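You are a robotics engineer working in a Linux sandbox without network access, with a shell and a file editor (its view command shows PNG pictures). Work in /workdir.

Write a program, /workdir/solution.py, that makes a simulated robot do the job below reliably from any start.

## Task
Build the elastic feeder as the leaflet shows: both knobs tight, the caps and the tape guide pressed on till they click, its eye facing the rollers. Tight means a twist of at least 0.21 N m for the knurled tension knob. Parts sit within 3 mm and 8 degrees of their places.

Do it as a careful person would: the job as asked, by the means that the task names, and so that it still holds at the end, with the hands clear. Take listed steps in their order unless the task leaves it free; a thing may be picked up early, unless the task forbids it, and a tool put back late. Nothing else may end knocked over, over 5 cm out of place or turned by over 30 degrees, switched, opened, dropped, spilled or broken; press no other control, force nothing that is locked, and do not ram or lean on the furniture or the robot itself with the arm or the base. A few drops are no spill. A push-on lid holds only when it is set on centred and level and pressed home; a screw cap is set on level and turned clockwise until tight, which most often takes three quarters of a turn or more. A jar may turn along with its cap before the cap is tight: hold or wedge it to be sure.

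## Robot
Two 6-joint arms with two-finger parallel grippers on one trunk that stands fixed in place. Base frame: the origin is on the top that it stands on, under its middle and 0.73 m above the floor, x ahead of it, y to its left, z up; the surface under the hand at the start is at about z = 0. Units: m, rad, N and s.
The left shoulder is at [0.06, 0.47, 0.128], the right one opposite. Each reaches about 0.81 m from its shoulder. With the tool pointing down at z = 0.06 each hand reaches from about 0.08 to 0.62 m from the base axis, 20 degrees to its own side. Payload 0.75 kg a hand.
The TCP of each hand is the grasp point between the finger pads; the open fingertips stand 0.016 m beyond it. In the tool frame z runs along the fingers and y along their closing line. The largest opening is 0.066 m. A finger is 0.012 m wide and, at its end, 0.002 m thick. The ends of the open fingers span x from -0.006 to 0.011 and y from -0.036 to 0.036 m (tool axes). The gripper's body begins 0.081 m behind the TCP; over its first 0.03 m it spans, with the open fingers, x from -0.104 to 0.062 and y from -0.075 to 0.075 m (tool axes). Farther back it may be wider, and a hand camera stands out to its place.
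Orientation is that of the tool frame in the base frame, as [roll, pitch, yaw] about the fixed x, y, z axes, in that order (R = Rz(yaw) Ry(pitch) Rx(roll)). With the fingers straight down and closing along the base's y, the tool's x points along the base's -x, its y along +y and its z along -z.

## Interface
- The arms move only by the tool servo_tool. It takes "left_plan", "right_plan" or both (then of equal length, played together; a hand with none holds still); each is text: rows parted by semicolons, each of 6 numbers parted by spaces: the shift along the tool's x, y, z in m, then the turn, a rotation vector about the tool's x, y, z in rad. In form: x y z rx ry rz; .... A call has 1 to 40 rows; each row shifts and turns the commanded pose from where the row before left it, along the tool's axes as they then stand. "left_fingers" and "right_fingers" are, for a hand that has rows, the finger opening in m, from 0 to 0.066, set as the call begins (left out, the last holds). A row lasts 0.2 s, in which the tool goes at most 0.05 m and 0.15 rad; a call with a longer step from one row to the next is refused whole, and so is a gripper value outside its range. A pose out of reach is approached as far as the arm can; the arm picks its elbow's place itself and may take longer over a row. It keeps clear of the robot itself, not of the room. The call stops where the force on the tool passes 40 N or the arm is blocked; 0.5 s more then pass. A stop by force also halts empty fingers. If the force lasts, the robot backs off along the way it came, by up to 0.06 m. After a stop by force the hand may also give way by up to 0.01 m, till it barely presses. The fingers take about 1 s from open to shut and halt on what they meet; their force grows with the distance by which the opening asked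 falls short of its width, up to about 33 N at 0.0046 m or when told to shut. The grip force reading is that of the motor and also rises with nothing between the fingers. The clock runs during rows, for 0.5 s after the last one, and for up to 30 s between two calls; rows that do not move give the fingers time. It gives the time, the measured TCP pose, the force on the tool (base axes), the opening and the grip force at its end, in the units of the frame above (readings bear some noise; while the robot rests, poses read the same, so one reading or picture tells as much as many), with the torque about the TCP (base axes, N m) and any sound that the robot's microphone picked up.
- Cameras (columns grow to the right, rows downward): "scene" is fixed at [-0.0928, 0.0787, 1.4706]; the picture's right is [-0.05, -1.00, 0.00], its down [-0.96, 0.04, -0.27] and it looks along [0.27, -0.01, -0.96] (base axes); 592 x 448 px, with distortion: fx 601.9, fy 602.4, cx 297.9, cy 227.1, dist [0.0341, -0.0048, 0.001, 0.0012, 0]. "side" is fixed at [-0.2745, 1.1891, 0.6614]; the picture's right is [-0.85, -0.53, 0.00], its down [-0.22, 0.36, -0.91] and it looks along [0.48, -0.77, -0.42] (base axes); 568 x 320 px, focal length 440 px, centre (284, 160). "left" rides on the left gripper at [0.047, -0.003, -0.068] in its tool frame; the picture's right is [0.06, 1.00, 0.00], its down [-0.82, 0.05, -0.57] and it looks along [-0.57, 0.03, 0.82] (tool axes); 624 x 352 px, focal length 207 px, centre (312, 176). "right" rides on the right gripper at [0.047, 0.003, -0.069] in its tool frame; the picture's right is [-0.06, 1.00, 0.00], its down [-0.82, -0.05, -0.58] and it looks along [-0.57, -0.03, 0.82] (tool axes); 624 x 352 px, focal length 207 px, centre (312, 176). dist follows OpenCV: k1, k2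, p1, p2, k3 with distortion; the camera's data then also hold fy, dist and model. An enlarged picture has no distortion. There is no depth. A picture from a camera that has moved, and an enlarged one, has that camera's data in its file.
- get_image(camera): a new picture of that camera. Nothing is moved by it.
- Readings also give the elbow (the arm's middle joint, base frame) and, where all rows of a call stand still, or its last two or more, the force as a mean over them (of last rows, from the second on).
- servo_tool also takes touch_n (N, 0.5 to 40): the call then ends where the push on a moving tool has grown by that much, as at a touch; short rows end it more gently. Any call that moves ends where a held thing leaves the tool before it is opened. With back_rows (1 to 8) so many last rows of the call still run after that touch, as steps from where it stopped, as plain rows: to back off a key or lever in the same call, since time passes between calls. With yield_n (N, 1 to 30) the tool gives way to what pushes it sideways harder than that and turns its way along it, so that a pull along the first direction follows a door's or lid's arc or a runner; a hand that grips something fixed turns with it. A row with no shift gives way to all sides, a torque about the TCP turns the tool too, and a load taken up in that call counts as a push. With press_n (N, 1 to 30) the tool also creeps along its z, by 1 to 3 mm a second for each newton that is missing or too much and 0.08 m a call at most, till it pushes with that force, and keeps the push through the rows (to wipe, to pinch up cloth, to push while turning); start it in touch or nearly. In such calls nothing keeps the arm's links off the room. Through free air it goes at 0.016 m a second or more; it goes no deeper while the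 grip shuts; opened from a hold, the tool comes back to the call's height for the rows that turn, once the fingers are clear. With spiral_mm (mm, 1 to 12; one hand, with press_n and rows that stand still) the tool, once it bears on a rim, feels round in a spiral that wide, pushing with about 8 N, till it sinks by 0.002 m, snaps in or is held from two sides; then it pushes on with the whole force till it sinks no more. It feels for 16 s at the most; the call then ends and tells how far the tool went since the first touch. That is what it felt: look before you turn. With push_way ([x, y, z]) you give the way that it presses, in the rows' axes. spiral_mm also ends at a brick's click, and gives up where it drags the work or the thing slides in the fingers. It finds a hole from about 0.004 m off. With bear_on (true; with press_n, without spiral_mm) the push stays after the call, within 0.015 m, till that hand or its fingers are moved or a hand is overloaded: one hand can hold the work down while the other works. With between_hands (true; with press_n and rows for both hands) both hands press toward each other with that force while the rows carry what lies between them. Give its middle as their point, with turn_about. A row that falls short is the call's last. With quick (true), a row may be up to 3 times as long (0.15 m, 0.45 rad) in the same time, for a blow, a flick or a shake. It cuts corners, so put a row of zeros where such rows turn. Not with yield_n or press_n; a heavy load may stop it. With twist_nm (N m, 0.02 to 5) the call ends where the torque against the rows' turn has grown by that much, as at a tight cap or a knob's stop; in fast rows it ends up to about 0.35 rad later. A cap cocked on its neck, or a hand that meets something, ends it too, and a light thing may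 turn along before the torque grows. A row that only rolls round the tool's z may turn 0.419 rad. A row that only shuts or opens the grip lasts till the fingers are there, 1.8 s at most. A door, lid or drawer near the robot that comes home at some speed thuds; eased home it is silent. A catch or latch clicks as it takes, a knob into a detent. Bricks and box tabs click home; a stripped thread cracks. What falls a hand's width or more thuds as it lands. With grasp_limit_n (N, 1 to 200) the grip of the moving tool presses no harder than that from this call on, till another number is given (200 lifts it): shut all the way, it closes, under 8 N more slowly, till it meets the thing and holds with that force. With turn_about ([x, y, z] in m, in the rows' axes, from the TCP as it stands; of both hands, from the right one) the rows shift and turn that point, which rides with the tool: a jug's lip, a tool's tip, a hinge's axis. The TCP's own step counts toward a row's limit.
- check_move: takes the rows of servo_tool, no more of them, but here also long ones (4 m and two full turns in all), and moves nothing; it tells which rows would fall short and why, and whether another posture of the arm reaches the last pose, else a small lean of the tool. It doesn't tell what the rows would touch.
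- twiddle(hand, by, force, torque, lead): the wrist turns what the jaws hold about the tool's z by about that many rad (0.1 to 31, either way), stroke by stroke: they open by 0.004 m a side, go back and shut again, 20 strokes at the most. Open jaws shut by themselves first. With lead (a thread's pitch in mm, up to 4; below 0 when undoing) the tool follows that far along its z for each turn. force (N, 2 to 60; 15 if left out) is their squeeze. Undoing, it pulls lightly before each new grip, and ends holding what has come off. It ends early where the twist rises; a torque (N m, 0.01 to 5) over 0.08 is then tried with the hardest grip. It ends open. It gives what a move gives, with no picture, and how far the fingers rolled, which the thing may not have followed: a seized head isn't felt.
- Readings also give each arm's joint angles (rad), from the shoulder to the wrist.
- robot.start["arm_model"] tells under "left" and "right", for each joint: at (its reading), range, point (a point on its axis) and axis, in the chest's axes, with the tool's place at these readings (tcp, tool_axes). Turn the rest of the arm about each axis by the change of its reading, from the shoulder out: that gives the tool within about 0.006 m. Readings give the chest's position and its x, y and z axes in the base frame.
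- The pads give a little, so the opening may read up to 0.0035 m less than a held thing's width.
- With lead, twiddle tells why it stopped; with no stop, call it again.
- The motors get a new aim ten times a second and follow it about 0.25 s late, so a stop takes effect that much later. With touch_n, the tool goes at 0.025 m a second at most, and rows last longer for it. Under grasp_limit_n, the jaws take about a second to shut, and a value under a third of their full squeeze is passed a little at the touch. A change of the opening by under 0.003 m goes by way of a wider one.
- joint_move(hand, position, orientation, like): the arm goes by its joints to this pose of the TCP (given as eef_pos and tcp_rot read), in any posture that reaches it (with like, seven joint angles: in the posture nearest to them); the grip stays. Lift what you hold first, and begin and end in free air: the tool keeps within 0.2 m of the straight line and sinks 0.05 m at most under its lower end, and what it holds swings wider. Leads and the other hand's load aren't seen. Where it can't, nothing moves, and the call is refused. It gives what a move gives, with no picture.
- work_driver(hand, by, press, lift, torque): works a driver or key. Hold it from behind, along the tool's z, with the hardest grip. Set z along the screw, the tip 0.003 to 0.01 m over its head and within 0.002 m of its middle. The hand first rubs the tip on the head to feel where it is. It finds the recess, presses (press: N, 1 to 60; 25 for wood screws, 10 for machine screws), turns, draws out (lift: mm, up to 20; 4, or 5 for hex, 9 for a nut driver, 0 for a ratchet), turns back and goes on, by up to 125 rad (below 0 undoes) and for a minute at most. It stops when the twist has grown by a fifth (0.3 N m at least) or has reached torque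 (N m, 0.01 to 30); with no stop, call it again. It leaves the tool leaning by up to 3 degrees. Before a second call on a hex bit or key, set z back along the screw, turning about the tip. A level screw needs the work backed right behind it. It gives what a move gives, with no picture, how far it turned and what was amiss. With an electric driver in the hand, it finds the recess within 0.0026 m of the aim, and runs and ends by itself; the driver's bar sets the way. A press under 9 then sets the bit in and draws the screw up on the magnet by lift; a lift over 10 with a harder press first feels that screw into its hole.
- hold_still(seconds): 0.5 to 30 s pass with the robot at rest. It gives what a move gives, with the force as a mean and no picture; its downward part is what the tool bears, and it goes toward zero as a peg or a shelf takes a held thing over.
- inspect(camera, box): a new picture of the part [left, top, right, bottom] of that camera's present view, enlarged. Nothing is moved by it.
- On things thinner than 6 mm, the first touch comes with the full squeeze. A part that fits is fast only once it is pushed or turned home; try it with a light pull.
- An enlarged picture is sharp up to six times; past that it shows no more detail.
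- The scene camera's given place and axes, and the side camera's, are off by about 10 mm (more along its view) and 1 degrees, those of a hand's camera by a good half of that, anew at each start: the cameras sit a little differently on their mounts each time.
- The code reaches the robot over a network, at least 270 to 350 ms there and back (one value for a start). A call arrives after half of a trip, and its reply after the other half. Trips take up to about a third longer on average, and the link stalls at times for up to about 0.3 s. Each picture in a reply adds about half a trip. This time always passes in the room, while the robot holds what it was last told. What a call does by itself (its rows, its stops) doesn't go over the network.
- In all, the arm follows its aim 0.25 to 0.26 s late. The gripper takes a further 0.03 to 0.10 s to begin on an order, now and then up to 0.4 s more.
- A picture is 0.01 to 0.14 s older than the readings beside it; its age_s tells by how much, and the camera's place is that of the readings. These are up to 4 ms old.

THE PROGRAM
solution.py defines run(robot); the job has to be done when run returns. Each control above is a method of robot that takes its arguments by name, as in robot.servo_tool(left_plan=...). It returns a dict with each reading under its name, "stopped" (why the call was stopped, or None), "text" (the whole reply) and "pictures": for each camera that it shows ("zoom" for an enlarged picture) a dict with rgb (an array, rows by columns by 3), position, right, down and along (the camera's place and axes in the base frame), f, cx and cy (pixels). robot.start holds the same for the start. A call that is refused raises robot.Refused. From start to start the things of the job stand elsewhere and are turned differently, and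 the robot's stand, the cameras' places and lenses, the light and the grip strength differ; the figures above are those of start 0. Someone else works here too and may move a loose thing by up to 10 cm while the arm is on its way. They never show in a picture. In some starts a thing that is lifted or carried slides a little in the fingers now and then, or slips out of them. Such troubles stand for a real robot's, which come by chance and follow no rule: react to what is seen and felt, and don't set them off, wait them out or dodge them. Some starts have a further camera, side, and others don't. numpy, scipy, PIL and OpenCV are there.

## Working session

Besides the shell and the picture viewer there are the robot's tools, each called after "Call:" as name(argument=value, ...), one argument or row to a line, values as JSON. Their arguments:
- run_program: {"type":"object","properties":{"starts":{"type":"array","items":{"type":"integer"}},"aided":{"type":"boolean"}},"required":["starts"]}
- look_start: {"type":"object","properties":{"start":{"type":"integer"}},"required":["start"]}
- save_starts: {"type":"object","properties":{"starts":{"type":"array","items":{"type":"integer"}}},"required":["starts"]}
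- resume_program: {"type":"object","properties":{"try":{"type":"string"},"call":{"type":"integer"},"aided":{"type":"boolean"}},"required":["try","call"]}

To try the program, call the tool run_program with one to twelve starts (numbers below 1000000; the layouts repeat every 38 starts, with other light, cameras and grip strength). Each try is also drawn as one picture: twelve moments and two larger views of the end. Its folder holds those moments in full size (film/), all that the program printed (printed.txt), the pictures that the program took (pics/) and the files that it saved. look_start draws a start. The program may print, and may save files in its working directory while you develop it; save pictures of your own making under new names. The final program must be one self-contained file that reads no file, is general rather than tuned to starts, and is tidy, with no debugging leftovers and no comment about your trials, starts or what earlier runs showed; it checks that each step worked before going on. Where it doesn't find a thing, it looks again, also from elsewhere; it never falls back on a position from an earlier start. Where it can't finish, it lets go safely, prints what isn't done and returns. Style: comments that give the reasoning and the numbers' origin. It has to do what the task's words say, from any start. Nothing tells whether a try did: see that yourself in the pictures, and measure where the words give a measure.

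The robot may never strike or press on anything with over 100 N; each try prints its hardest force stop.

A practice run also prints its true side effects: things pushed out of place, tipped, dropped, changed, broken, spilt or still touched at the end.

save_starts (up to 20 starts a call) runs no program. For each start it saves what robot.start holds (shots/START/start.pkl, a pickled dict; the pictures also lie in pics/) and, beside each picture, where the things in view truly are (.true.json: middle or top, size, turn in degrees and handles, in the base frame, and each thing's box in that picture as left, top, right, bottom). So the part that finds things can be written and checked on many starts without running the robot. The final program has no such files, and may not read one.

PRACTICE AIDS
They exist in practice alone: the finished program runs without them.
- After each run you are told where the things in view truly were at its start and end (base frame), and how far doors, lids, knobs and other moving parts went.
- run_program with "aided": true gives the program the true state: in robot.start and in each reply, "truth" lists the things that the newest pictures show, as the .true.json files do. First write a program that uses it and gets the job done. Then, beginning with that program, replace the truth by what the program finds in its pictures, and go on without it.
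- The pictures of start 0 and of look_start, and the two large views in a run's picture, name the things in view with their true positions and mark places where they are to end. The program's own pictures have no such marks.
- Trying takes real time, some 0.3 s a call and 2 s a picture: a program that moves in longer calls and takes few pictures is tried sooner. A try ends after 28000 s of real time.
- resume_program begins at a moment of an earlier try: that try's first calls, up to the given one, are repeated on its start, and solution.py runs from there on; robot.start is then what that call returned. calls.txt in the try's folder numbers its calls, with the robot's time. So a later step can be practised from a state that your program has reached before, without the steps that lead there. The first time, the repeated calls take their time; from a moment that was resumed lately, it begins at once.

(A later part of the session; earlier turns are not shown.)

```bash
cd /workdir && ls && ls src dev && wc -l src/*.py && cat src/a_geom.py src/b_base.py
```

```text
dbg.txt
dev
pics
runs
shots
solution.py
src
src_v1
start0
t_lay.py
t_lay2.py
dev:
a1.py
a10.py
a11.py
a2.py
a3.py
a4.py
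a5.py
a6.py
a7.py
a8.py
a9.py
b1.py
b2.py
b3.py
b4.py
b5.py
b6.py
b7.py
b8.py
b9.py
build.py
c1.py
c10.py
c2.py
c3.py
c4.py
c5.py
c6.py
c7.py
c8.py
c9.py
e1.py
e2.py
e3.py
e4.py
e5.py
e6.py
e7.py
e8.py
fv.py
jl.py
jl2.py
ld.py
lg.sh
lib0.py
mont.py
rec.py
st.py
sv.py

src:
a_geom.py
b_base.py
c_arm.py
d_shapes.py
e_find.py
f_table.py
g_plan.py
h_work.py
  231 src/a_geom.py
   64 src/b_base.py
  306 src/c_arm.py
  259 src/d_shapes.py
  100 src/e_find.py
  206 src/f_table.py
  183 src/g_plan.py
  500 src/h_work.py
 1849 total
from itertools import chain

import cv2
import numpy as np
from scipy.spatial.transform import Rotation

MM = 0.001
DEG = np.pi / 180
UP = np.array([0.0, 0.0, 1.0])


# ---------------------------------------------------------------- frames (4 x 4 matrices)

def frame(position=(0, 0, 0), turn=None):
    T = np.eye(4)
    T[:3, 3] = position
    if turn is not None:
        T[:3, :3] = turn
    return T


def turn_by(vector):
    return cv2.Rodrigues(np.asarray(vector, float))[0]


def turn_of(R):
    return Rotation.from_matrix(R[:3, :3]).as_rotvec()


def about_y(angle):
    c, s = np.cos(angle), np.sin(angle)
    return np.array([[c, 0, s], [0, 1, 0], [-s, 0, c]])


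def about_z(angle):
    c, s = np.cos(angle), np.sin(angle)
    return np.array([[c, -s, 0], [s, c, 0], [0, 0, 1]])


def small(six):
    """The frame that is shifted by six[:3] and turned by the vector six[3:]."""
    return frame(six[:3], turn_by(six[3:]))


def six_of(T):
    return np.r_[T[:3, 3], turn_of(T)]


def inverse(T):
    return frame(-T[:3, :3].T @ T[:3, 3], T[:3, :3].T)


def apply(T, points):
    return np.asarray(points) @ T[:3, :3].T + T[:3, 3]


def shifted(T, by):
    return frame(T[:3, 3] + by, T[:3, :3])


def on_table(x, y, yaw):
    return frame((x, y, 0), about_z(yaw))


def unit(v):
    return v / (np.linalg.norm(v, axis=-1, keepdims=True) + 1e-12)


def wrap(angle):
    return (angle + np.pi) % (2 * np.pi) - np.pi


def heading(v):
    return np.arctan2(v[1], v[0])


def slope(function, x, step=1e-5):
    """Jacobian by differences."""
    y = function(x)
    return np.array([(function(x + d) - y) / step for d in np.eye(len(x)) * step]).T


# ---------------------------------------------------------------- the arms' geometry

# Link sizes as robot.start["arm_model"] gives them. The joints, in order: waist, shoulder, elbow,
# forearm roll, wrist bend, wrist roll.
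SHOULDER = {"left": np.array([0.06, 0.47, 0.128]), "right": np.array([0.06, -0.47, 0.128])}
UPPER_ARM = np.array([0.06, 0.0, 0.3])
FOREARM, HAND = 0.3, 0.1997
# The joints' ranges less a margin for the readings' offsets; the elbow stays 0.2 rad short of straight.
JOINT_LOW = np.array([-2.9, -1.6, 0.40, -1.2, 0.35, -2.85])
JOINT_HIGH = np.array([2.9, 1.14, 2.95, 1.2, 2.10, 2.85])


def forward(side, q):
    R = about_z(q[0]) @ about_y(q[1])
    elbow = SHOULDER[side] + R @ UPPER_ARM
    R = R @ about_y(q[2])
    wrist = elbow + R[:, 2] * FOREARM
    R = R @ about_z(q[3]) @ about_y(q[4]) @ about_z(q[5])
    return frame(wrist + R[:, 2] * HAND, R)


def joints_for(side, T):
    """Elbow-up joint angles; for a pose out of reach, those of the stretched arm."""
    wrist = T[:3, 3] - T[:3, 2] * HAND - SHOULDER[side]
    upper, lean = np.linalg.norm(UPPER_ARM), np.arctan2(UPPER_ARM[0], UPPER_ARM[2])
    bend = np.arccos(np.clip((wrist @ wrist - upper ** 2 - FOREARM ** 2) / (2 * upper * FOREARM), -1, 1))
    rise = np.arctan2(np.hypot(*wrist[:2]), wrist[2]) - np.arctan2(FOREARM * np.sin(bend), upper + FOREARM * np.cos(bend))
    M = (about_z(heading(wrist)) @ about_y(rise + bend)).T @ T[:3, :3]
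    return np.array([heading(wrist), rise - lean, bend + lean, np.arctan2(M[1, 2], M[0, 2]),
                     np.arccos(np.clip(M[2, 2], -1, 1)), np.arctan2(M[2, 1], -M[2, 0])])


def pointing_down(position, yaw, tilt=0.0):
    """A tool pose: the hand camera looks toward yaw, and the fingers lean that way by tilt."""
    return frame(position, about_z(yaw) @ about_y(np.pi - tilt))


# ---------------------------------------------------------------- pictures

# Colours as ranges of log(red / green), log(blue / green) and log(green), each less that of the wood in
# the same camera: that takes the light and the camera's colour cast out.
ANY = (-9, 9)
COLOURS = {"red": ((0.3, 9), (0.0, 9), ANY), "orange": ((0.17, 9), (-9, -0.1), ANY), "blue": ((-9, -0.3), (0.58, 9), ANY),
           "yellow": ((-9, 0.1), (-9, -0.35), ANY), "green": ((-9, -0.27), (0.05, 0.32), (-0.9, 9)),
           "card": ((-0.15, -0.04), (0.02, 0.18), (-0.45, 0.45)), "black": ((-0.34, -0.1), (0.2, 0.55), (-9, -0.35)),
           "metal": ((-0.34, -0.13), (0.22, 0.52), (-0.5, 9)), "white": ((-0.34, -0.13), (0.2, 0.52), (-0.4, 9)),
           "wood": ((-0.09, 0.15), (-0.3, 0.13), (-1.0, 0.5)), "not wood": (ANY, (0.13, 9), (-0.9, 9))}


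class Picture:
    """A picture with its lens and the pose that its camera is believed to have."""

    def __init__(self, data):
        self.rgb = data["rgb"].astype(np.float32)
        self.focal = np.array([data["f"], data.get("fy", data["f"])])
        # The lens data count from the picture's corner, arrays from the first pixel's middle.
        self.centre = np.array([data["cx"], data["cy"]]) - 0.5
        self.distortion = data.get("dist")
        u, _, v = np.linalg.svd(np.array([data["right"], data["down"], data["along"]]).T)
        self.pose = frame(data["position"], u @ v)
        self.size = np.array(self.rgb.shape[1::-1])
        self.layers = {}

    def wood_colour(self):
        """The log colour of the table top, or None if little of it is in view."""
        local = apply(inverse(self.pose), np.mgrid[0.06:0.6:0.008, -0.6:0.6:0.008, 0:1].reshape(3, -1).T)
        at = self.pixels(local)
        colour = np.log(self.sample(at[None])[0] + 5)[self.shows(at) & (local[:, 2] > 0.02)]
        wood = colour[(colour[:, 0] - colour[:, 2] > 0.35) & (colour[:, 0] > colour[:, 1]) & (colour[:, 1] > 3.9)]
        return np.median(wood, 0) if len(wood) > 300 else None

    def balance(self, wood):
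        red, green, blue = np.moveaxis(np.log(cv2.GaussianBlur(self.rgb, (0, 0), 0.7) + 5) - wood, -1, 0)
        self.tint = np.dstack([red - green, blue - green, green]).astype(np.float32)

    def likeness(self, colour):
        """For each pixel, 0 to 1: how well it falls in the colour's ranges."""
        if colour not in self.layers:
            low, high = np.array(COLOURS[colour], np.float32).T
            inside = np.minimum(self.tint - low, high - self.tint) / np.float32([0.04, 0.05, 0.15])
            self.layers[colour] = np.clip(inside.min(-1) + 0.5, 0, 1)
        return self.layers[colour]

    def smoothed(self, blur):
        blur = round(blur * 4) / 4
        if blur not in self.layers:
            # The root evens out the contrast between bright and shaded places.
            self.layers[blur] = cv2.GaussianBlur(np.sqrt(self.rgb), (0, 0), blur)
        return self.layers[blur]

    def changes(self, blur):
        """The products (xx, xy, yy) of the colour's slopes, scaled so that a step gives its height at any blur."""
        key = "changes", round(blur * 4) / 4
        if key not in self.layers:
            x, y = (cv2.Sobel(self.smoothed(blur), -1, *order) * (key[1] * 2.5 / 8) for order in ((1, 0), (0, 1)))
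            self.layers[key] = np.dstack([(x * x).sum(-1), (x * y).sum(-1), (y * y).sum(-1)])
        return self.layers[key]

    def pixels(self, local):
        """Where points given in the camera's own frame appear."""
        xy = local[..., :2] / np.maximum(local[..., 2:], 1e-3)
        if self.distortion is not None:
            k1, k2, p1, p2 = self.distortion[:4]
            x, y = xy[..., 0], xy[..., 1]
            r2 = np.minimum(x * x + y * y, 2.0)
            radial = 1 + k1 * r2 + k2 * r2 * r2
            xy = np.stack([x * radial + 2 * p1 * x * y + p2 * (r2 + 2 * x * x),
                           y * radial + 2 * p2 * x * y + p1 * (r2 + 2 * y * y)], -1)
        return xy * self.focal + self.centre

    def project(self, points):
        return self.pixels(apply(inverse(self.pose), points))

    def shows(self, pixels, margin=0):
        return ((pixels >= margin) & (pixels <= self.size - 1 - margin)).all(-1)

    def sample(self, pixels, image=None):
        image = self.rgb if image is None else image
        where = np.clip(pixels, -9, 9999).astype(np.float32)
        return cv2.remap(image, where[..., 0], where[..., 1], cv2.INTER_LINEAR, borderMode=cv2.BORDER_CONSTANT)


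def edge_normals(picture, pose, points, along, outward):
    """Pixels of an outline's points, and the outline's outward normals in the picture."""
    at = picture.pixels(apply(pose, points))
    tangent = unit(picture.pixels(apply(pose, points + along * 1e-4)) - at)
    normal = tangent[:, ::-1] * [1, -1]
    side = ((picture.pixels(apply(pose, points + outward * 1e-4)) - at) * normal).sum(1)
    return at, normal * np.where(side < 0, -1, 1)[:, None]


def fit_outline(picture, pose, points, found, normal, spread, prior_pose, prior_weight):
    """Moves pose (thing in camera) so that points lie on the edges found; stray edges count little.

    prior_weight is the inverse covariance of a step small(six) from prior_pose, in the thing's frame.
    Returns the pose, the edges' own information matrix and what is left of each edge's miss in pixels.
    """
    def miss(six):
        return ((picture.pixels(apply(pose @ small(six), points)) - found) * normal).sum(1)

    for round_ in range(5):
        J, left = slope(miss, np.zeros(6)), miss(np.zeros(6))
        scale = max(spread, np.median(abs(left)) * 2) if round_ < 3 else spread
        weight = 1 / (1 + (left / scale) ** 2) ** 2 / spread ** 2
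        # Neighbouring edge points err alike, so several of them count as one.
        information = J.T @ (J * weight[:, None]) / 2
        pull = J.T @ (left * weight) / 2 + prior_weight @ six_of(inverse(prior_pose) @ pose)
        pose = pose @ small(-np.linalg.solve(information + prior_weight, pull))
    return pose, information, miss(np.zeros(6))


# ---------------------------------------------------------------- the feeder base in a hand's picture

BASE_HALF = np.array([0.14, 0.065])
BASE_FOOT, BASE_TOP, BASE_BEVEL = 5 * MM, 13 * MM, 1.5 * MM  # the plate stands on feet


def limb(profile, eye_out, eye_up):
    """Which corner (out, up) of a cross-section is outermost for an eye above it: that one is its outline."""
    out, up = np.array(profile).T
    widest = np.argmax((out - np.atleast_1d(eye_out)[:, None]) / np.maximum(eye_up - up, 1e-3), 1)
    return out[widest], up[widest]


def box_outline(half, foot, top, bevel, eye):
    """Points round a bevelled box's silhouette, with the edges' directions and their outward sides."""
    parts = []
    for axis in (0, 1):
        run = np.arange(2 * MM - half[1 - axis], half[1 - axis] - 1.5 * MM, 2 * MM)
        wide = half[axis]
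        section = [(wide - bevel, foot), (wide, foot + bevel), (wide, top - bevel), (wide - bevel, top)]
        for sign in (-1, 1):
            out, up = limb(section, sign * eye[axis], eye[2])
            points, along, outward = np.zeros((3, len(run), 3))
            points[:, axis], points[:, 1 - axis], points[:, 2] = sign * out, run, up
            along[:, 1 - axis], outward[:, axis] = 1, sign
            parts.append((points, along, outward))
    return [np.vstack(column) for column in zip(*parts)]


def greenness(rgb):
    return (rgb[..., 1] - rgb[..., 0]) / (rgb.sum(-1) + 30)


def fit_base(picture, guess, covariance, reach):
    """The base's pose in the camera from the edges where green meets wood, sought within reach pixels.

    Returns the pose, the edges' information matrix and that of the guess, or None.
    """
    tint, light = greenness(picture.rgb), picture.rgb.sum(-1)
    layers = np.dstack([(tint > 0.02) & (light > 70), (tint < -0.03) & (light > 130),
                        picture.rgb[..., 1] - picture.rgb[..., 0]]).astype(np.float32)
    pose, prior = guess, np.linalg.inv(covariance)
    for width in [w for w in (60, 30, 14) if w <= reach] + [6, 3, 3]:
        points, along, outward = box_outline(BASE_HALF, BASE_FOOT, BASE_TOP, BASE_BEVEL, inverse(pose)[:3, 3])
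        at, normal = edge_normals(picture, pose, points, along, outward)
        steps = np.arange(-width - 4, width + 4.1, 0.5)
        green, wood, level = np.moveaxis(picture.sample(at[:, None] + normal[:, None] * steps[:, None], layers), -1, 0)
        k = np.arange(8, len(steps) - 8)
        clean = np.minimum.reduce([green[:, k - 4], green[:, k - 7], wood[:, k + 4], wood[:, k + 7]]) > 0.9
        best = k[np.argmax(np.where(clean, level[:, k - 1] - level[:, k + 1] - 0.05 * abs(steps[k]), -1e9), 1)]
        seen = clean.any(1) & (apply(pose, points)[:, 2] > 0.02)
        if seen.sum() < 30:
            return None
        # The share of green in the pixels across the edge places it to a fraction of a pixel.
        across = np.take_along_axis(level, best[:, None] + np.arange(-5, 6), 1)[seen]
        share = (across - across[:, -1:]) / (across[:, :1] - across[:, -1:])
        offset = steps[best[seen] - 5] + (share.sum(1) - 0.5) * 0.5
        pose, information, miss = fit_outline(picture, pose, points[seen], at[seen] + normal[seen] * offset[:, None],
                                              normal[seen], max(0.25, width / 10), guess, prior)
    if (abs(miss) < 0.5).sum() < max(30, 0.6 * len(miss)):
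        return None
    return pose, information, prior
```

```bash
cd /workdir && cat src/c_arm.py
```

```text
# ---------------------------------------------------------------- self-calibration

# Each joint's gear has about this much play, which no calibration removes.
PLAY = np.array([0.12, 0.06, 0.06, 0.12, 0.12, 0.13]) * DEG


class Calibration:
    """A Kalman filter over both arms' joint offsets, both hand cameras' mounts and the base's place.

    The readings are off by degrees, but by a steady angle in each joint, and every look at the base
    tells where the camera truly is.
    """
    START = {"left": 0, "right": 12}

    def __init__(self):
        arm = np.r_[np.array([1.5, 1.2, 1.2, 4, 2.5, 3]) * DEG, [7 * MM] * 3, [0.6 * DEG] * 3]
        self.x = np.zeros(27)
        self.covariance = np.diag(np.r_[arm, arm, 1, 1, 1] ** 2)
        self.given_mount = {}

    def offsets(self, side, x=None):
        return (self.x if x is None else x)[self.START[side]:][:6]

    def mount(self, side, x=None):
        return self.given_mount[side] @ small((self.x if x is None else x)[self.START[side] + 6:][:6])

    def camera(self, side, q, x=None):
        return forward(side, q + self.offsets(side, x)) @ self.mount(side, x)

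    @property
    def base(self):
        return on_table(*self.x[24:])

    def place_base(self, place, spread):
        """Forgets where the base was and takes it to be at place (x, y, yaw), give or take spread."""
        self.x[24:] = place
        self.covariance[24:], self.covariance[:, 24:] = 0, 0
        self.loosen_base(spread)

    def loosen_base(self, spread):
        self.covariance[24:, 24:] += np.diag(np.array([spread, spread, spread / BASE_HALF[0]]) ** 2)

    def expect_base(self, side, q):
        """The base's pose in this camera, its slope against the state, and the covariance from play."""
        def pose(x, play=0):
            return inverse(self.camera(side, q + play, x)) @ on_table(*x[24:])

        guess = pose(self.x)
        H = slope(lambda x: six_of(inverse(guess) @ pose(x)), self.x)
        G = H[:, self.START[side]:][:, :6] * PLAY
        return guess, H, G @ G.T + np.diag([0.1 * MM] * 3 + [0.02 * DEG] * 3) ** 2

    def update(self, miss, H, noise):
        gain = self.covariance @ H.T @ np.linalg.inv(H @ self.covariance @ H.T + noise)
        self.x = self.x + gain @ miss
        self.covariance = self.covariance - gain @ H @ self.covariance
        self.covariance = (self.covariance + self.covariance.T) / 2

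    def see_base(self, side, q, picture, reach):
        """Learns from a picture of the base; returns where this camera sees it, or None."""
        guess, H, play = self.expect_base(side, q)
        expected = H @ self.covariance @ H.T + play
        fit = fit_base(picture, guess, expected + np.diag([2 * MM, 2 * MM, 0, 0, 0, 0.5 * DEG]) ** 2, reach)
        if fit is None:
            return None
        pose, information, prior = fit
        # The fit leans on the guess; taking that pull out again leaves what the picture alone says.
        alone = np.linalg.inv(information + prior * 1e-3)
        step = six_of(inverse(guess) @ pose)
        miss = step + alone @ prior @ step
        surprise = miss @ np.linalg.solve(expected + alone, miss)
        if surprise > 25:
            # Far more than chance gives for six numbers: the base, which is loose, has moved.
            self.loosen_base(5 * MM)
        self.update(miss, H, alone + play)
        #D dbg('base', side, 'surprise %.1f' % surprise, (self.x[24:] * [1e3, 1e3, 1 / DEG]).round(1), (six_of(inverse(self.base) @ picture.pose @ pose) / np.repeat([MM, DEG], 3)).round(1))
        return pose


# ---------------------------------------------------------------- moving an arm

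def friction_lag(q, direction):
    """How far each joint's reading stays from its command after a move in the given directions (+1, -1).

    The shoulder's and elbow's friction grows with the weight that they hold up, and they sag.
    """
    elbow_arm = FOREARM * np.sin(q[1] + q[2])
    shoulder_arm = 0.306 * np.sin(q[1] + 0.2) + elbow_arm
    rising = np.array([-0.0024, 0.005, 0.0, -0.002, -0.002, -0.0037])
    falling = np.array([0.0024, 0.008 + 0.078 * shoulder_arm, 0.042 * elbow_arm, 0.002, 0.002, 0.0037])
    return np.where(direction > 0, rising, falling)


# A joint is only turned back for more than this, since crossing its friction costs some accuracy.
WORTH_TURNING = np.array([1, 3, 2, 0.3, 0.3, 0.3]) / 1000


class Arm:
    """Moves one arm in true poses: it allows for the readings' offsets and for the joints' friction."""

    def __init__(self, robot, side, calibration):
        self.robot, self.side, self.calibration = robot, side, calibration
        self.heard = ""
        self.take(robot.start)
        self.rest_at(self.read_pose, self.q)
        self.direction = np.ones(6)
        self.lens = Picture(robot.start["pictures"][side])
        calibration.given_mount[side] = inverse(self.read_pose) @ self.lens.pose
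        self.woods = []
        # What the hand holds, and the tool's pose in that part's frame.
        self.load, self.grip = None, None

    def rest_at(self, command, aim):
        """command: the robot's commanded pose. aim: the readings wanted. trim: what settle() adds to them."""
        self.command, self.aim, self.farthest, self.trim = command, aim, aim, np.zeros(6)

    def take(self, reply):
        self.reply = reply
        turn = Rotation.from_euler("xyz", reply[self.side + "_tcp_rot"]).as_matrix()
        self.read_pose = frame(reply[self.side + "_eef_pos"], turn)
        self.q = joints_for(self.side, self.read_pose)
        self.width = reply[self.side + "_grip_width"]
        self.heard += str(reply.get("heard") or "")
        return reply

    @property
    def pose(self):
        return forward(self.side, self.q + self.calibration.offsets(self.side))

    @property
    def aimed_pose(self):
        return forward(self.side, self.aim + self.calibration.offsets(self.side))

    @property
    def twist(self):
        """The torque about the tool's z, which is the wrist motor's own and has little friction in it."""
        return abs(self.read_pose[:3, 2] @ self.reply[self.side + "_torque"])

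    def readings_at(self, pose):
        return joints_for(self.side, pose) - self.calibration.offsets(self.side)

    def reaches(self, pose):
        q = self.readings_at(pose)
        return bool((q > JOINT_LOW).all() and (q < JOINT_HIGH).all())

    def path_to(self, pose, start=None, step=0.03):
        """Joint readings along the straight line to pose; the wrist rolls the way that its range allows."""
        start = self.aim if start is None else start
        first = forward(self.side, start + self.calibration.offsets(self.side))
        last = self.readings_at(pose)
        count = int(max(np.linalg.norm(pose[:3, 3] - first[:3, 3]) / step, abs(last - start).max() / 0.11)) + 1
        path = []
        for share in np.arange(1, count + 1) / count:
            between = forward(self.side, start + (last - start) * share + self.calibration.offsets(self.side))
            between[:3, 3] = first[:3, 3] + (pose[:3, 3] - first[:3, 3]) * share
            path.append(self.readings_at(between))
        return path

    def follow(self, path, fingers=None, rest=0, **options):
        """Plays a path of joint readings, each commanded ahead by its friction."""
        rows = []
        for self.aim in path:
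            goal = self.aim + self.trim
            onward = (goal - self.farthest) * self.direction
            self.farthest = np.where((onward > 0) | (onward < -WORTH_TURNING), goal, self.farthest)
            self.direction = np.where(onward < -WORTH_TURNING, -self.direction, self.direction)
            rows += self.rows_to(forward(self.side, goal - friction_lag(goal, self.direction)))
        return self.play(rows + [np.zeros(6)] * rest, fingers, **options)

    def rows_to(self, command):
        step = six_of(inverse(self.command) @ command)
        count = int(max(np.linalg.norm(step[:3]) / 0.049, np.linalg.norm(step[3:]) / 0.149)) + 1
        if abs(step[:5]).max() < 2e-5:
            # A row that only rolls may be longer.
            step[:5], count = 0, int(abs(step[5]) / 0.41) + 1
        self.command = command
        return [np.r_[turn_by(step[3:] * k / count).T @ step[:3], step[3:]] / count for k in range(count)]

    def play(self, rows, fingers=None, **options):
        if fingers is not None:
            options[self.side + "_fingers"] = float(np.clip(fingers, 0, 0.066))
        for first in range(0, len(rows), 40):
            plan = "; ".join(" ".join("%.6f" % v for v in row) for row in rows[first:first + 40])
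            reply = self.take(self.robot.servo_tool(**{self.side + "_plan": plan}, **options))
            #D note_move(self, reply, rows, options)
            if reply["stopped"]:
                # A stop resets the commanded pose to the measured one.
                self.rest_at(self.read_pose, self.q)
                break
        return reply

    def go(self, *poses, step=0.03, **options):
        path = []
        for pose in poses:
            path += self.path_to(pose, path[-1] if path else None, step)
        return self.follow(path, **options)

    def set_fingers(self, opening):
        """Opens or shuts on the spot; five still rows give the fingers their second."""
        return self.play([np.zeros(6)] * 5, opening)

    def ease(self, pose):
        """Takes a push off by aiming at pose, with no joint turning back: that could pull."""
        self.farthest = self.readings_at(pose) + self.trim
        self.follow([self.readings_at(pose)], rest=1)

    def settle(self, pose, within, tries):
        """Goes to pose through free air and corrects until the readings agree; returns whether it had to move.

        The shoulder has least friction on its way down, and turning it back costs millimetres. So the hand comes
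        from above, and what then is amiss sideways is mended by the three light joints of the wrist alone.
        """
        point = inverse(self.grip)[:3, 3] if self.load else np.zeros(3)

        def miss(tool):
            """Of the held part's foot: x, y, z, and the turn about the upright as a length at the bridge's holes."""
            return np.r_[apply(pose, point) - apply(tool, point), turn_of(pose @ inverse(tool))[2] * 0.042]

        moved = np.linalg.norm(miss(self.pose)[[0, 1, 3]]) > 3 * MM or not -8 * MM < miss(self.pose)[2] < 2 * MM \
            or np.linalg.norm(turn_of(pose @ inverse(self.pose))) > 2.5 * DEG
        if moved:
            self.trim = np.zeros(6)
            self.go(shifted(pose, UP * 8 * MM), pose, step=0.008, rest=1)
        for left in range(tries, -1, -1):
            off, goal, self.aim = miss(self.pose), self.aim + self.trim, self.readings_at(pose)
            self.trim = goal - self.aim
            if not left or self.reply["stopped"] or np.linalg.norm(off[[0, 1, 3]]) < within and off[2] > -1.5 * MM:
                break
            self.trim += self.readings_at(shifted(pose, UP * min(off[2], 0))) - self.aim
            J = slope(lambda q: miss(forward(self.side, q + self.calibration.offsets(self.side))), self.q)
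            self.trim[3:] -= np.linalg.solve(J[[0, 1, 3], 3:], off[[0, 1, 3]])
            self.follow([self.aim], rest=1)
            moved = True
        return moved

    def jump(self, pose):
        """Goes by the joints to pose. This also makes the robot's commanded pose known again."""
        aim = self.readings_at(pose)
        self.direction = np.where(aim > self.q, 1, -1)
        self.rest_at(forward(self.side, aim - friction_lag(aim, self.direction)), aim)
        angles = Rotation.from_matrix(self.command[:3, :3]).as_euler("xyz")
        return self.take(self.robot.joint_move(hand=self.side, position=self.command[:3, 3].tolist(),
                                               orientation=angles.tolist()))

    def look(self, box=None):
        """A picture from this hand (box: a part of it, enlarged) with the camera's calibrated pose."""
        if box is None:
            reply = self.robot.get_image(camera=self.side)
        else:
            reply = self.robot.inspect(camera=self.side, box=[int(v) for v in box])
        picture = Picture(reply["pictures"][self.side if box is None else "zoom"])
        self.heard += str(reply.get("heard") or "")
        # The arm creeps on after a move, so the joints are taken from the picture's own pose.
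        self.q = joints_for(self.side, picture.pose @ inverse(self.calibration.given_mount[self.side]))
        picture.pose = self.calibration.camera(self.side, self.q)
        wood = picture.wood_colour() if box is None else None
        if wood is not None:
            self.woods.append(wood)
        picture.balance(np.median(self.woods, 0) if self.woods else np.log(picture.rgb.mean((0, 1)) + 5))
        #D note_picture(picture, self)
        return picture

    def zoom_on(self, shape, pose, slack):
        """An enlarged picture of a shape at this pose, with slack round it."""
        camera = self.calibration.camera(self.side, self.q)
        local = apply(inverse(camera) @ pose, np.vstack([shape.foot, shape.foot + UP * shape.top]))
        at, size = self.lens.pixels(local), self.lens.size
        low, high = at.min(0), at.max(0)
        # Pictures stay sharp up to six times.
        half = np.clip((((high - low) / 2 + slack * self.lens.focal / local[:, 2].mean()) / size).max(), 1 / 12, 1 / 2) * size
        middle = np.clip((low + high) / 2, half, size - half)
        return self.look(np.r_[middle - half, middle + half].round())


class Overview:
    """The fixed camera over the table; its given pose is corrected once the hands know where the base is."""

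    def __init__(self, robot):
        self.robot, self.correction, self.wood = robot, np.eye(4), None

    def look(self, box=None):
        if box is None:
            picture = Picture(self.robot.get_image(camera="scene")["pictures"]["scene"])
            wood = picture.wood_colour()
            self.wood = np.log(picture.rgb.mean((0, 1)) + 5) if wood is None else wood
        else:
            picture = Picture(self.robot.inspect(camera="scene", box=[int(v) for v in box])["pictures"]["zoom"])
        picture.pose = self.correction @ picture.pose
        picture.balance(self.wood)
        #D note_picture(picture, None)
        return picture

    def tiles(self, whole, places):
        """Enlarged pictures that cover these places; they overlap by more than a part's size."""
        at, size, overlap = whole.project(places), whole.size / 2.6, 30
        at = at[whole.shows(at)]
        if len(at):
            low, high = at.min(0), np.maximum(at.max(0), at.min(0) + size)
            counts = np.ceil((high - low - overlap) / (size - overlap) - 1e-6).astype(int)
            for x in np.linspace(low[0], high[0] - size[0], counts[0]):
                for y in np.linspace(low[1], high[1] - size[1], counts[1]):
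                    corner = np.minimum([x, y], whole.size - size)
                    if ((at > corner + overlap / 2) & (at < corner + size - overlap / 2)).all(1).any():
                        yield self.look(np.r_[corner, corner + size])
```

```bash
cd /workdir && cat src/d_shapes.py
```

```text
# ---------------------------------------------------------------- the parts' shapes

def ring(radius, height, count=48, at=(0, 0)):
    """Points round a level circle, with its directions and its outward sides."""
    angle = np.arange(count) * 2 * np.pi / count
    outward = np.stack([np.cos(angle), np.sin(angle), 0 * angle], 1)
    return outward * np.reshape(radius, (-1, 1)) + np.outer(height, UP) + [*at, 0], np.cross(UP, outward), outward


def line(start, end, outward, count):
    start, end = np.asarray(start, float), np.asarray(end, float)
    points = start + (end - start) * (np.arange(count)[:, None] + 0.5) / count
    return points, np.tile(unit(end - start), (count, 1)), np.tile(outward, (count, 1))


def joined(edges):
    return [np.vstack(column) for column in zip(*edges)]


def upright_sides(profile, eye):
    """The two lines along which the eye sees past each longer upright stretch of a turned part's side."""
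    edges = []
    for (radius, low), (_, high) in zip(profile, profile[1:]):
        for sign in (-1, 1) if high - low > 5 * MM and np.hypot(*eye[:2]) > 1.1 * radius else ():
            side = about_z(heading(eye) + sign * np.arccos(radius / np.hypot(*eye[:2])))[:, 0]
            edges.append(line(side * radius + UP * low, side * radius + UP * high, side, int((high - low) / (3 * MM))))
    return edges


class Round:
    """A turned part. Its frame is at the middle of its foot, z along its axis.

    profile: its corners (radius, height) in mm, from the foot up the side and in across the top to the bore or axis.
    """
    yaws = [0.0]

    def __init__(self, colour, profile):
        self.colour, self.profile = colour, np.array(profile) * MM
        self.radius, self.height = self.profile.max(0)
        self.top, self.hole, self.rim = self.height, self.profile[-1, 0], self.profile[np.argmax(self.profile[:, 1]), 0]
        self.face = joined([ring(self.hole + (self.rim - self.hole) * share, self.height, 12) for share in (0.35, 0.75)])[0]
        self.bores, self.foot = np.array([[0, 0, self.height]]), ring(self.radius, 0, 24)[0]
        # The cross-section in cells of 0.1 mm, a little shrunk, tells which edges the part itself hides.
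        section = np.zeros((800, 800), np.uint8)
        cv2.fillPoly(section, [np.round(np.vstack([self.profile, [self.hole, 0]]) / (0.1 * MM)).astype(np.int32)], 1)
        self.solid = cv2.erode(section, np.ones((3, 3), np.uint8)) > 0

    def covers(self, x, y, margin):
        return np.hypot(x, y) < self.radius + margin

    def unhidden(self, edges, eye):
        points = edges[0]
        rays = points[:, None] + unit(eye - points)[:, None] * np.geomspace(0.3 * MM, 0.06, 24)[:, None]
        cells = np.clip(np.array([rays[..., 2], np.hypot(rays[..., 0], rays[..., 1])]) / (0.1 * MM), 0, 799).round().astype(int)
        return [column[~self.solid[tuple(cells)].any(1)] for column in edges]

    def silhouette(self, eye):
        return joined([ring(*limb(self.profile, ring(1, 0)[2] @ eye, eye[2]))] + upright_sides(self.profile, eye))

    def outline(self, eye):
        """The edges that show from afar: the silhouette, the near rim of the top, and the bore."""
        rim = ring(self.rim, self.height)
        edges = [self.silhouette(eye), [column[rim[2] @ eye > self.radius] for column in rim]]
        return joined(edges + ([ring(*self.profile[-1], 20)] if self.hole else []))

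    def details(self, eye):
        """All the edges that show close up."""
        rings = [ring(radius, height, 48 if radius > 6 * MM else 24) for radius, height in self.profile if radius]
        return self.unhidden(joined(rings + upright_sides(self.profile, eye)), eye)


class Guide(Round):
    """The tape guide: a round body and, along its y, an eye of wire."""

    def __init__(self):
        super().__init__("yellow", [(9, 0), (9, 21), (7, 24), (0, 24)])
        self.top = 44.5 * MM
        # The wire hides the middle of the top, so the colour is taken at the shoulder.
        self.face = ring(7.5 * MM, 22 * MM, 16)[0]

    @staticmethod
    def wire(eye):
        edges = []
        for ends in (((0, -7, 43), (0, 7, 43)), ((0, -7, 25.2), (0, 7, 25.2)), ((0, 11, 29), (0, 11, 39)), ((0, -11, 29), (0, -11, 39))):
            points, along, _ = line(*np.array(ends) * MM, UP, 10)
            side = unit(np.cross(along, points - eye))
            edges += [(points + side * sign * 1.2 * MM, along, side * sign) for sign in (-1, 1)]
        return joined(edges)


class Knob(Round):
    """A tension knob: a ring of pointed flutes over a hub that never shows from above."""

    def __init__(self, flutes=20, tip=15.2, valley=14.3, low=3, high=14, rim=14.2, top=15, hole=4.3):
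        super().__init__("black", [(valley, low), (valley, top), (hole, top)])
        self.period, self.radius = 2 * np.pi / flutes, (tip + valley) / 2 * MM
        corners, _, outward = ring(np.tile([tip, valley, valley], flutes) * MM, np.tile([high, top, top], flutes) * MM, 3 * flutes)
        edges = [ring(rim * MM, top * MM), ring(hole * MM, top * MM)]
        for level in (corners, corners * [1, 1, 0] + UP * low * MM):
            edges += [line(*ends, side, 2) for *ends, side in zip(level, np.roll(level, -1, 0), outward)]
        self.edges = joined(edges)
        self.tip = [(tip * MM, low * MM), (tip * MM, high * MM)]

    def details(self, eye):
        return self.unhidden(joined([self.edges] + upright_sides(self.tip, eye)), eye)


class Bridge:
    """The bar over the rollers; its holes lie along its y. Its sides mirror the table, so only its top is used."""
    colour, yaws = "metal", np.arange(0, 180, 6) * DEG
    half, height, top, hole, radius = np.array([11, 56]) * MM, 9 * MM, 9 * MM, 3.5 * MM, 11 * MM
    bores = np.array([(0, y, 9) for y in (-42, 0, 42)]) * MM
    face = np.array([(x, y, 9) for x in (-7, 7) for y in np.linspace(-52, 52, 12)]) * MM
    foot = np.array([(x, y, 0) for x in (-11, 0, 11) for y in np.linspace(-56, 56, 15)]) * MM

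    def covers(self, x, y, margin):
        return (abs(x) < self.half[0] + margin) & (abs(y) < self.half[1] + margin)

    def silhouette(self, eye):
        x, y, z = *(self.half - 0.4 * MM), self.height - 0.2 * MM
        return joined([line((sign * x, 0.003 - y, z), (sign * x, y - 0.003, z), (sign, 0, 0), 28) for sign in (-1, 1)]
                      + [line((0.003 - x, sign * y, z), (x - 0.003, sign * y, z), (0, sign, 0), 10) for sign in (-1, 1)])

    def outline(self, eye):
        return joined([self.silhouette(eye)] + [ring(self.hole, self.height - 0.6 * MM, 20, bore[:2]) for bore in self.bores])

    details = outline


def washer(radius, height, hole, bevel=0.6):
    return [(radius - bevel, 0), (radius, bevel), (radius, height - bevel), (radius - bevel, height),
            (hole + bevel, height), (hole, height - bevel)]


def reel(radius, height, hole, waist, flange):
    """A washer with a narrower waist between two flanges."""
    corners = washer(radius, height, hole)
    return corners[:2] + [(radius, flange), (waist, flange + 0.8), (waist, height - flange - 0.8), (radius, height - flange)] + corners[2:]


# Sizes as measured in enlarged pictures from the hands.
SHAPES = {
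    "small roller": Round("white", reel(12, 30, 3.5, 10.8, 3)),
    "large roller": Round("orange", reel(16, 30, 3.5, 14.8, 3)),
    "bridge": Bridge(),
    "cap": Round("red", [(8, 0), (8, 13), (5, 17), (0, 17)]),
    "guide": Guide(),
    "pad": Round("red", washer(16, 8, 4.5)),
    "plate": Round("metal", washer(29, 9, 4.5)),
    "spool": Round("card", reel(27.5, 52, 4.5, 26, 2)),
    "collar": Round("blue", washer(13, 12, 4.5)),
    "knob": Round("black", washer(14.7, 15, 4.4)),
}


# ---------------------------------------------------------------- a shape in a picture

def seen_at(picture, poses, points):
    """Pixels of the same points for many poses of their thing in the camera."""
    return picture.pixels(points @ poses[:, :3, :3].transpose(0, 2, 1) + poses[:, None, :3, 3])


def edge_match(picture, poses, edges, coarse):
    """For each pose, 0 to 1: how well these edges lie on changes of colour, give or take coarse."""
    points, _, outward = edges
    pixel = poses[0, 2, 3] / picture.focal[0]
    gap = max(0.6 * coarse, 1.1 * pixel)
    image = picture.smoothed(gap / pixel / 2)
    inner, outer = (seen_at(picture, poses, points + outward * sign * gap) for sign in (-1, 1))
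    change = np.linalg.norm(picture.sample(outer, image) - picture.sample(inner, image), axis=-1)
    return (change / (change + 1.5) * picture.shows(inner, 1) * picture.shows(outer, 1)).mean(1)


def best_pose(picture, shape, guess, shifts, coarse):
    """Of the guess (thing in camera) with these shifts, the pose where outline and colours fit best, and its score."""
    poses = np.tile(guess, (len(shifts), 1, 1))
    poses[:, :3, 3] += shifts @ guess[:3, :3].T
    eye, colour = inverse(guess)[:3, 3], picture.likeness(shape.colour)
    points, _, outward = shape.silhouette(eye)
    score = edge_match(picture, poses, shape.outline(eye), coarse)
    face = seen_at(picture, poses, shape.face)
    score += picture.sample(face, colour).mean(1)
    score -= picture.sample(seen_at(picture, poses, points + outward * 3.5 * MM), colour).mean(1) * (0.3 if shape.colour == "card" else 1)
    if shape.hole and shape.colour != "black":
        # A bore looks unlike the top round it.
        unlike = picture.sample(face, picture.tint).mean(1) - picture.sample(seen_at(picture, poses, shape.bores), picture.tint).mean(1)
        score -= (0.8 if shape.colour == "card" else 0.4) * np.clip(1 - np.linalg.norm(unlike, axis=1) / 0.35, 0, 1)
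    return poses[np.argmax(score)], score.max() / 2


def steps_of(*spans):
    """All steps small(six) made of these six spans' values."""
    return np.stack(np.meshgrid(*spans, indexing="ij"), -1).reshape(-1, 6).astype(float)


def span(reach, step):
    return np.arange(-round(reach / step), round(reach / step) + 1) * step


def grid(reach, step, heights=(0,)):
    return steps_of(span(reach, step), span(reach, step), heights, 0, 0, 0)[:, :3]


def stepped(pose, steps):
    """The pose after each of many steps small(six)."""
    poses = np.tile(np.eye(4), (len(steps), 1, 1))
    poses[:, :3, 3], poses[:, :3, :3] = steps[:, :3], Rotation.from_rotvec(steps[:, 3:]).as_matrix()
    return pose @ poses


def crispness(picture, poses, edges, blur):
    """For each pose, 0 to 1: how well these edges lie on changes of colour that run their way, give or take blur."""
    middle = poses[len(poses) // 2]
    changes = picture.changes(max(1.0, blur * picture.focal[0] / middle[2, 3]))
    x, y = edge_normals(picture, middle, *edges)[1].T
    at = seen_at(picture, poses, edges[0])
    xx, xy, yy = np.moveaxis(picture.sample(at, changes), -1, 0)
    across = np.maximum(xx * x * x + 2 * xy * x * y + yy * y * y, 0)
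    change = np.maximum(np.sqrt(across) - 1.5 * np.sqrt(np.maximum(xx + yy - across, 0)), 0)
    return (change / (change + 0.4)).sum(1) / np.maximum(picture.shows(at).sum(1), 0.7 * len(x))


def fit_shape(picture, shape, guesses, spread):
    """The pose (thing in camera) near one of these guesses whose edges fit best, and its crispness.

    The best few guesses are each refined by drawing poses round them, at first as far as spread (a step
    small(six)), and then again and again like the best of the last draw.
    """
    random, fits = np.random.default_rng(0), []
    scores = crispness(picture, guesses, shape.details(inverse(guesses[len(guesses) // 2])[:3, 3]), 0.6 * MM)
    while len(fits) < 3 and scores.max() > 0:
        guess = guesses[np.argmax(scores)]
        scores[np.linalg.norm((guesses - guess)[:, :2, 3], axis=1) < 1.6 * MM] = 0
        edges, best = shape.details(inverse(guess)[:3, 3]), random.normal(size=(25, 6))
        for blur in np.array([0.5, 0.5, 0.3, 0.3, 0.3, 0.15, 0.15, 0.15, 0.15]) * MM:
            draws = best.mean(0) + random.normal(size=(150, 25)) @ (best - best.mean(0)) / 4.5
            score = crispness(picture, stepped(guess, draws * spread), edges, blur) - 0.001 * (draws ** 2).sum(1)
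            best = draws[np.argsort(-score)[:25]]
        pose = guess @ small(best.mean(0) * spread)
        fits.append((pose, crispness(picture, pose[None], edges, blur)[0]))
    return max(fits, key=lambda fit: fit[1], default=(guesses[0], 0.0))


def turn_to_eye(picture, pose, span):
    """The guide's pose (in the camera), turned about its axis by at most span so that its y lies along the eye."""
    poses = np.array([pose @ frame(turn=about_z(yaw)) for yaw in np.arange(-span, span, 1.5 * DEG)])
    return poses[np.argmax([edge_match(picture, T[None], Guide.wire(inverse(T)[:3, 3]), 0.8 * MM)[0] for T in poses])]


def winding_shade(picture, pose):
    """How bright a spool's winding is (about -1.4 black, -0.25 white), or None where its flange hides it."""
    eye, shape = inverse(pose)[:3, 3], SHAPES["spool"]
    if np.hypot(*eye[:2]) < shape.radius + 0.1 * eye[2]:
        return None
    points = np.array([about_z(heading(eye) + a)[:, 0] * 26 * MM + UP * z for a in (-0.2, 0, 0.2) for z in (0.014, 0.02, 0.026)])
    at = seen_at(picture, pose[None], points)
    return float(np.median(picture.sample(at, picture.tint)[..., 2])) if picture.shows(at).all() else None
```

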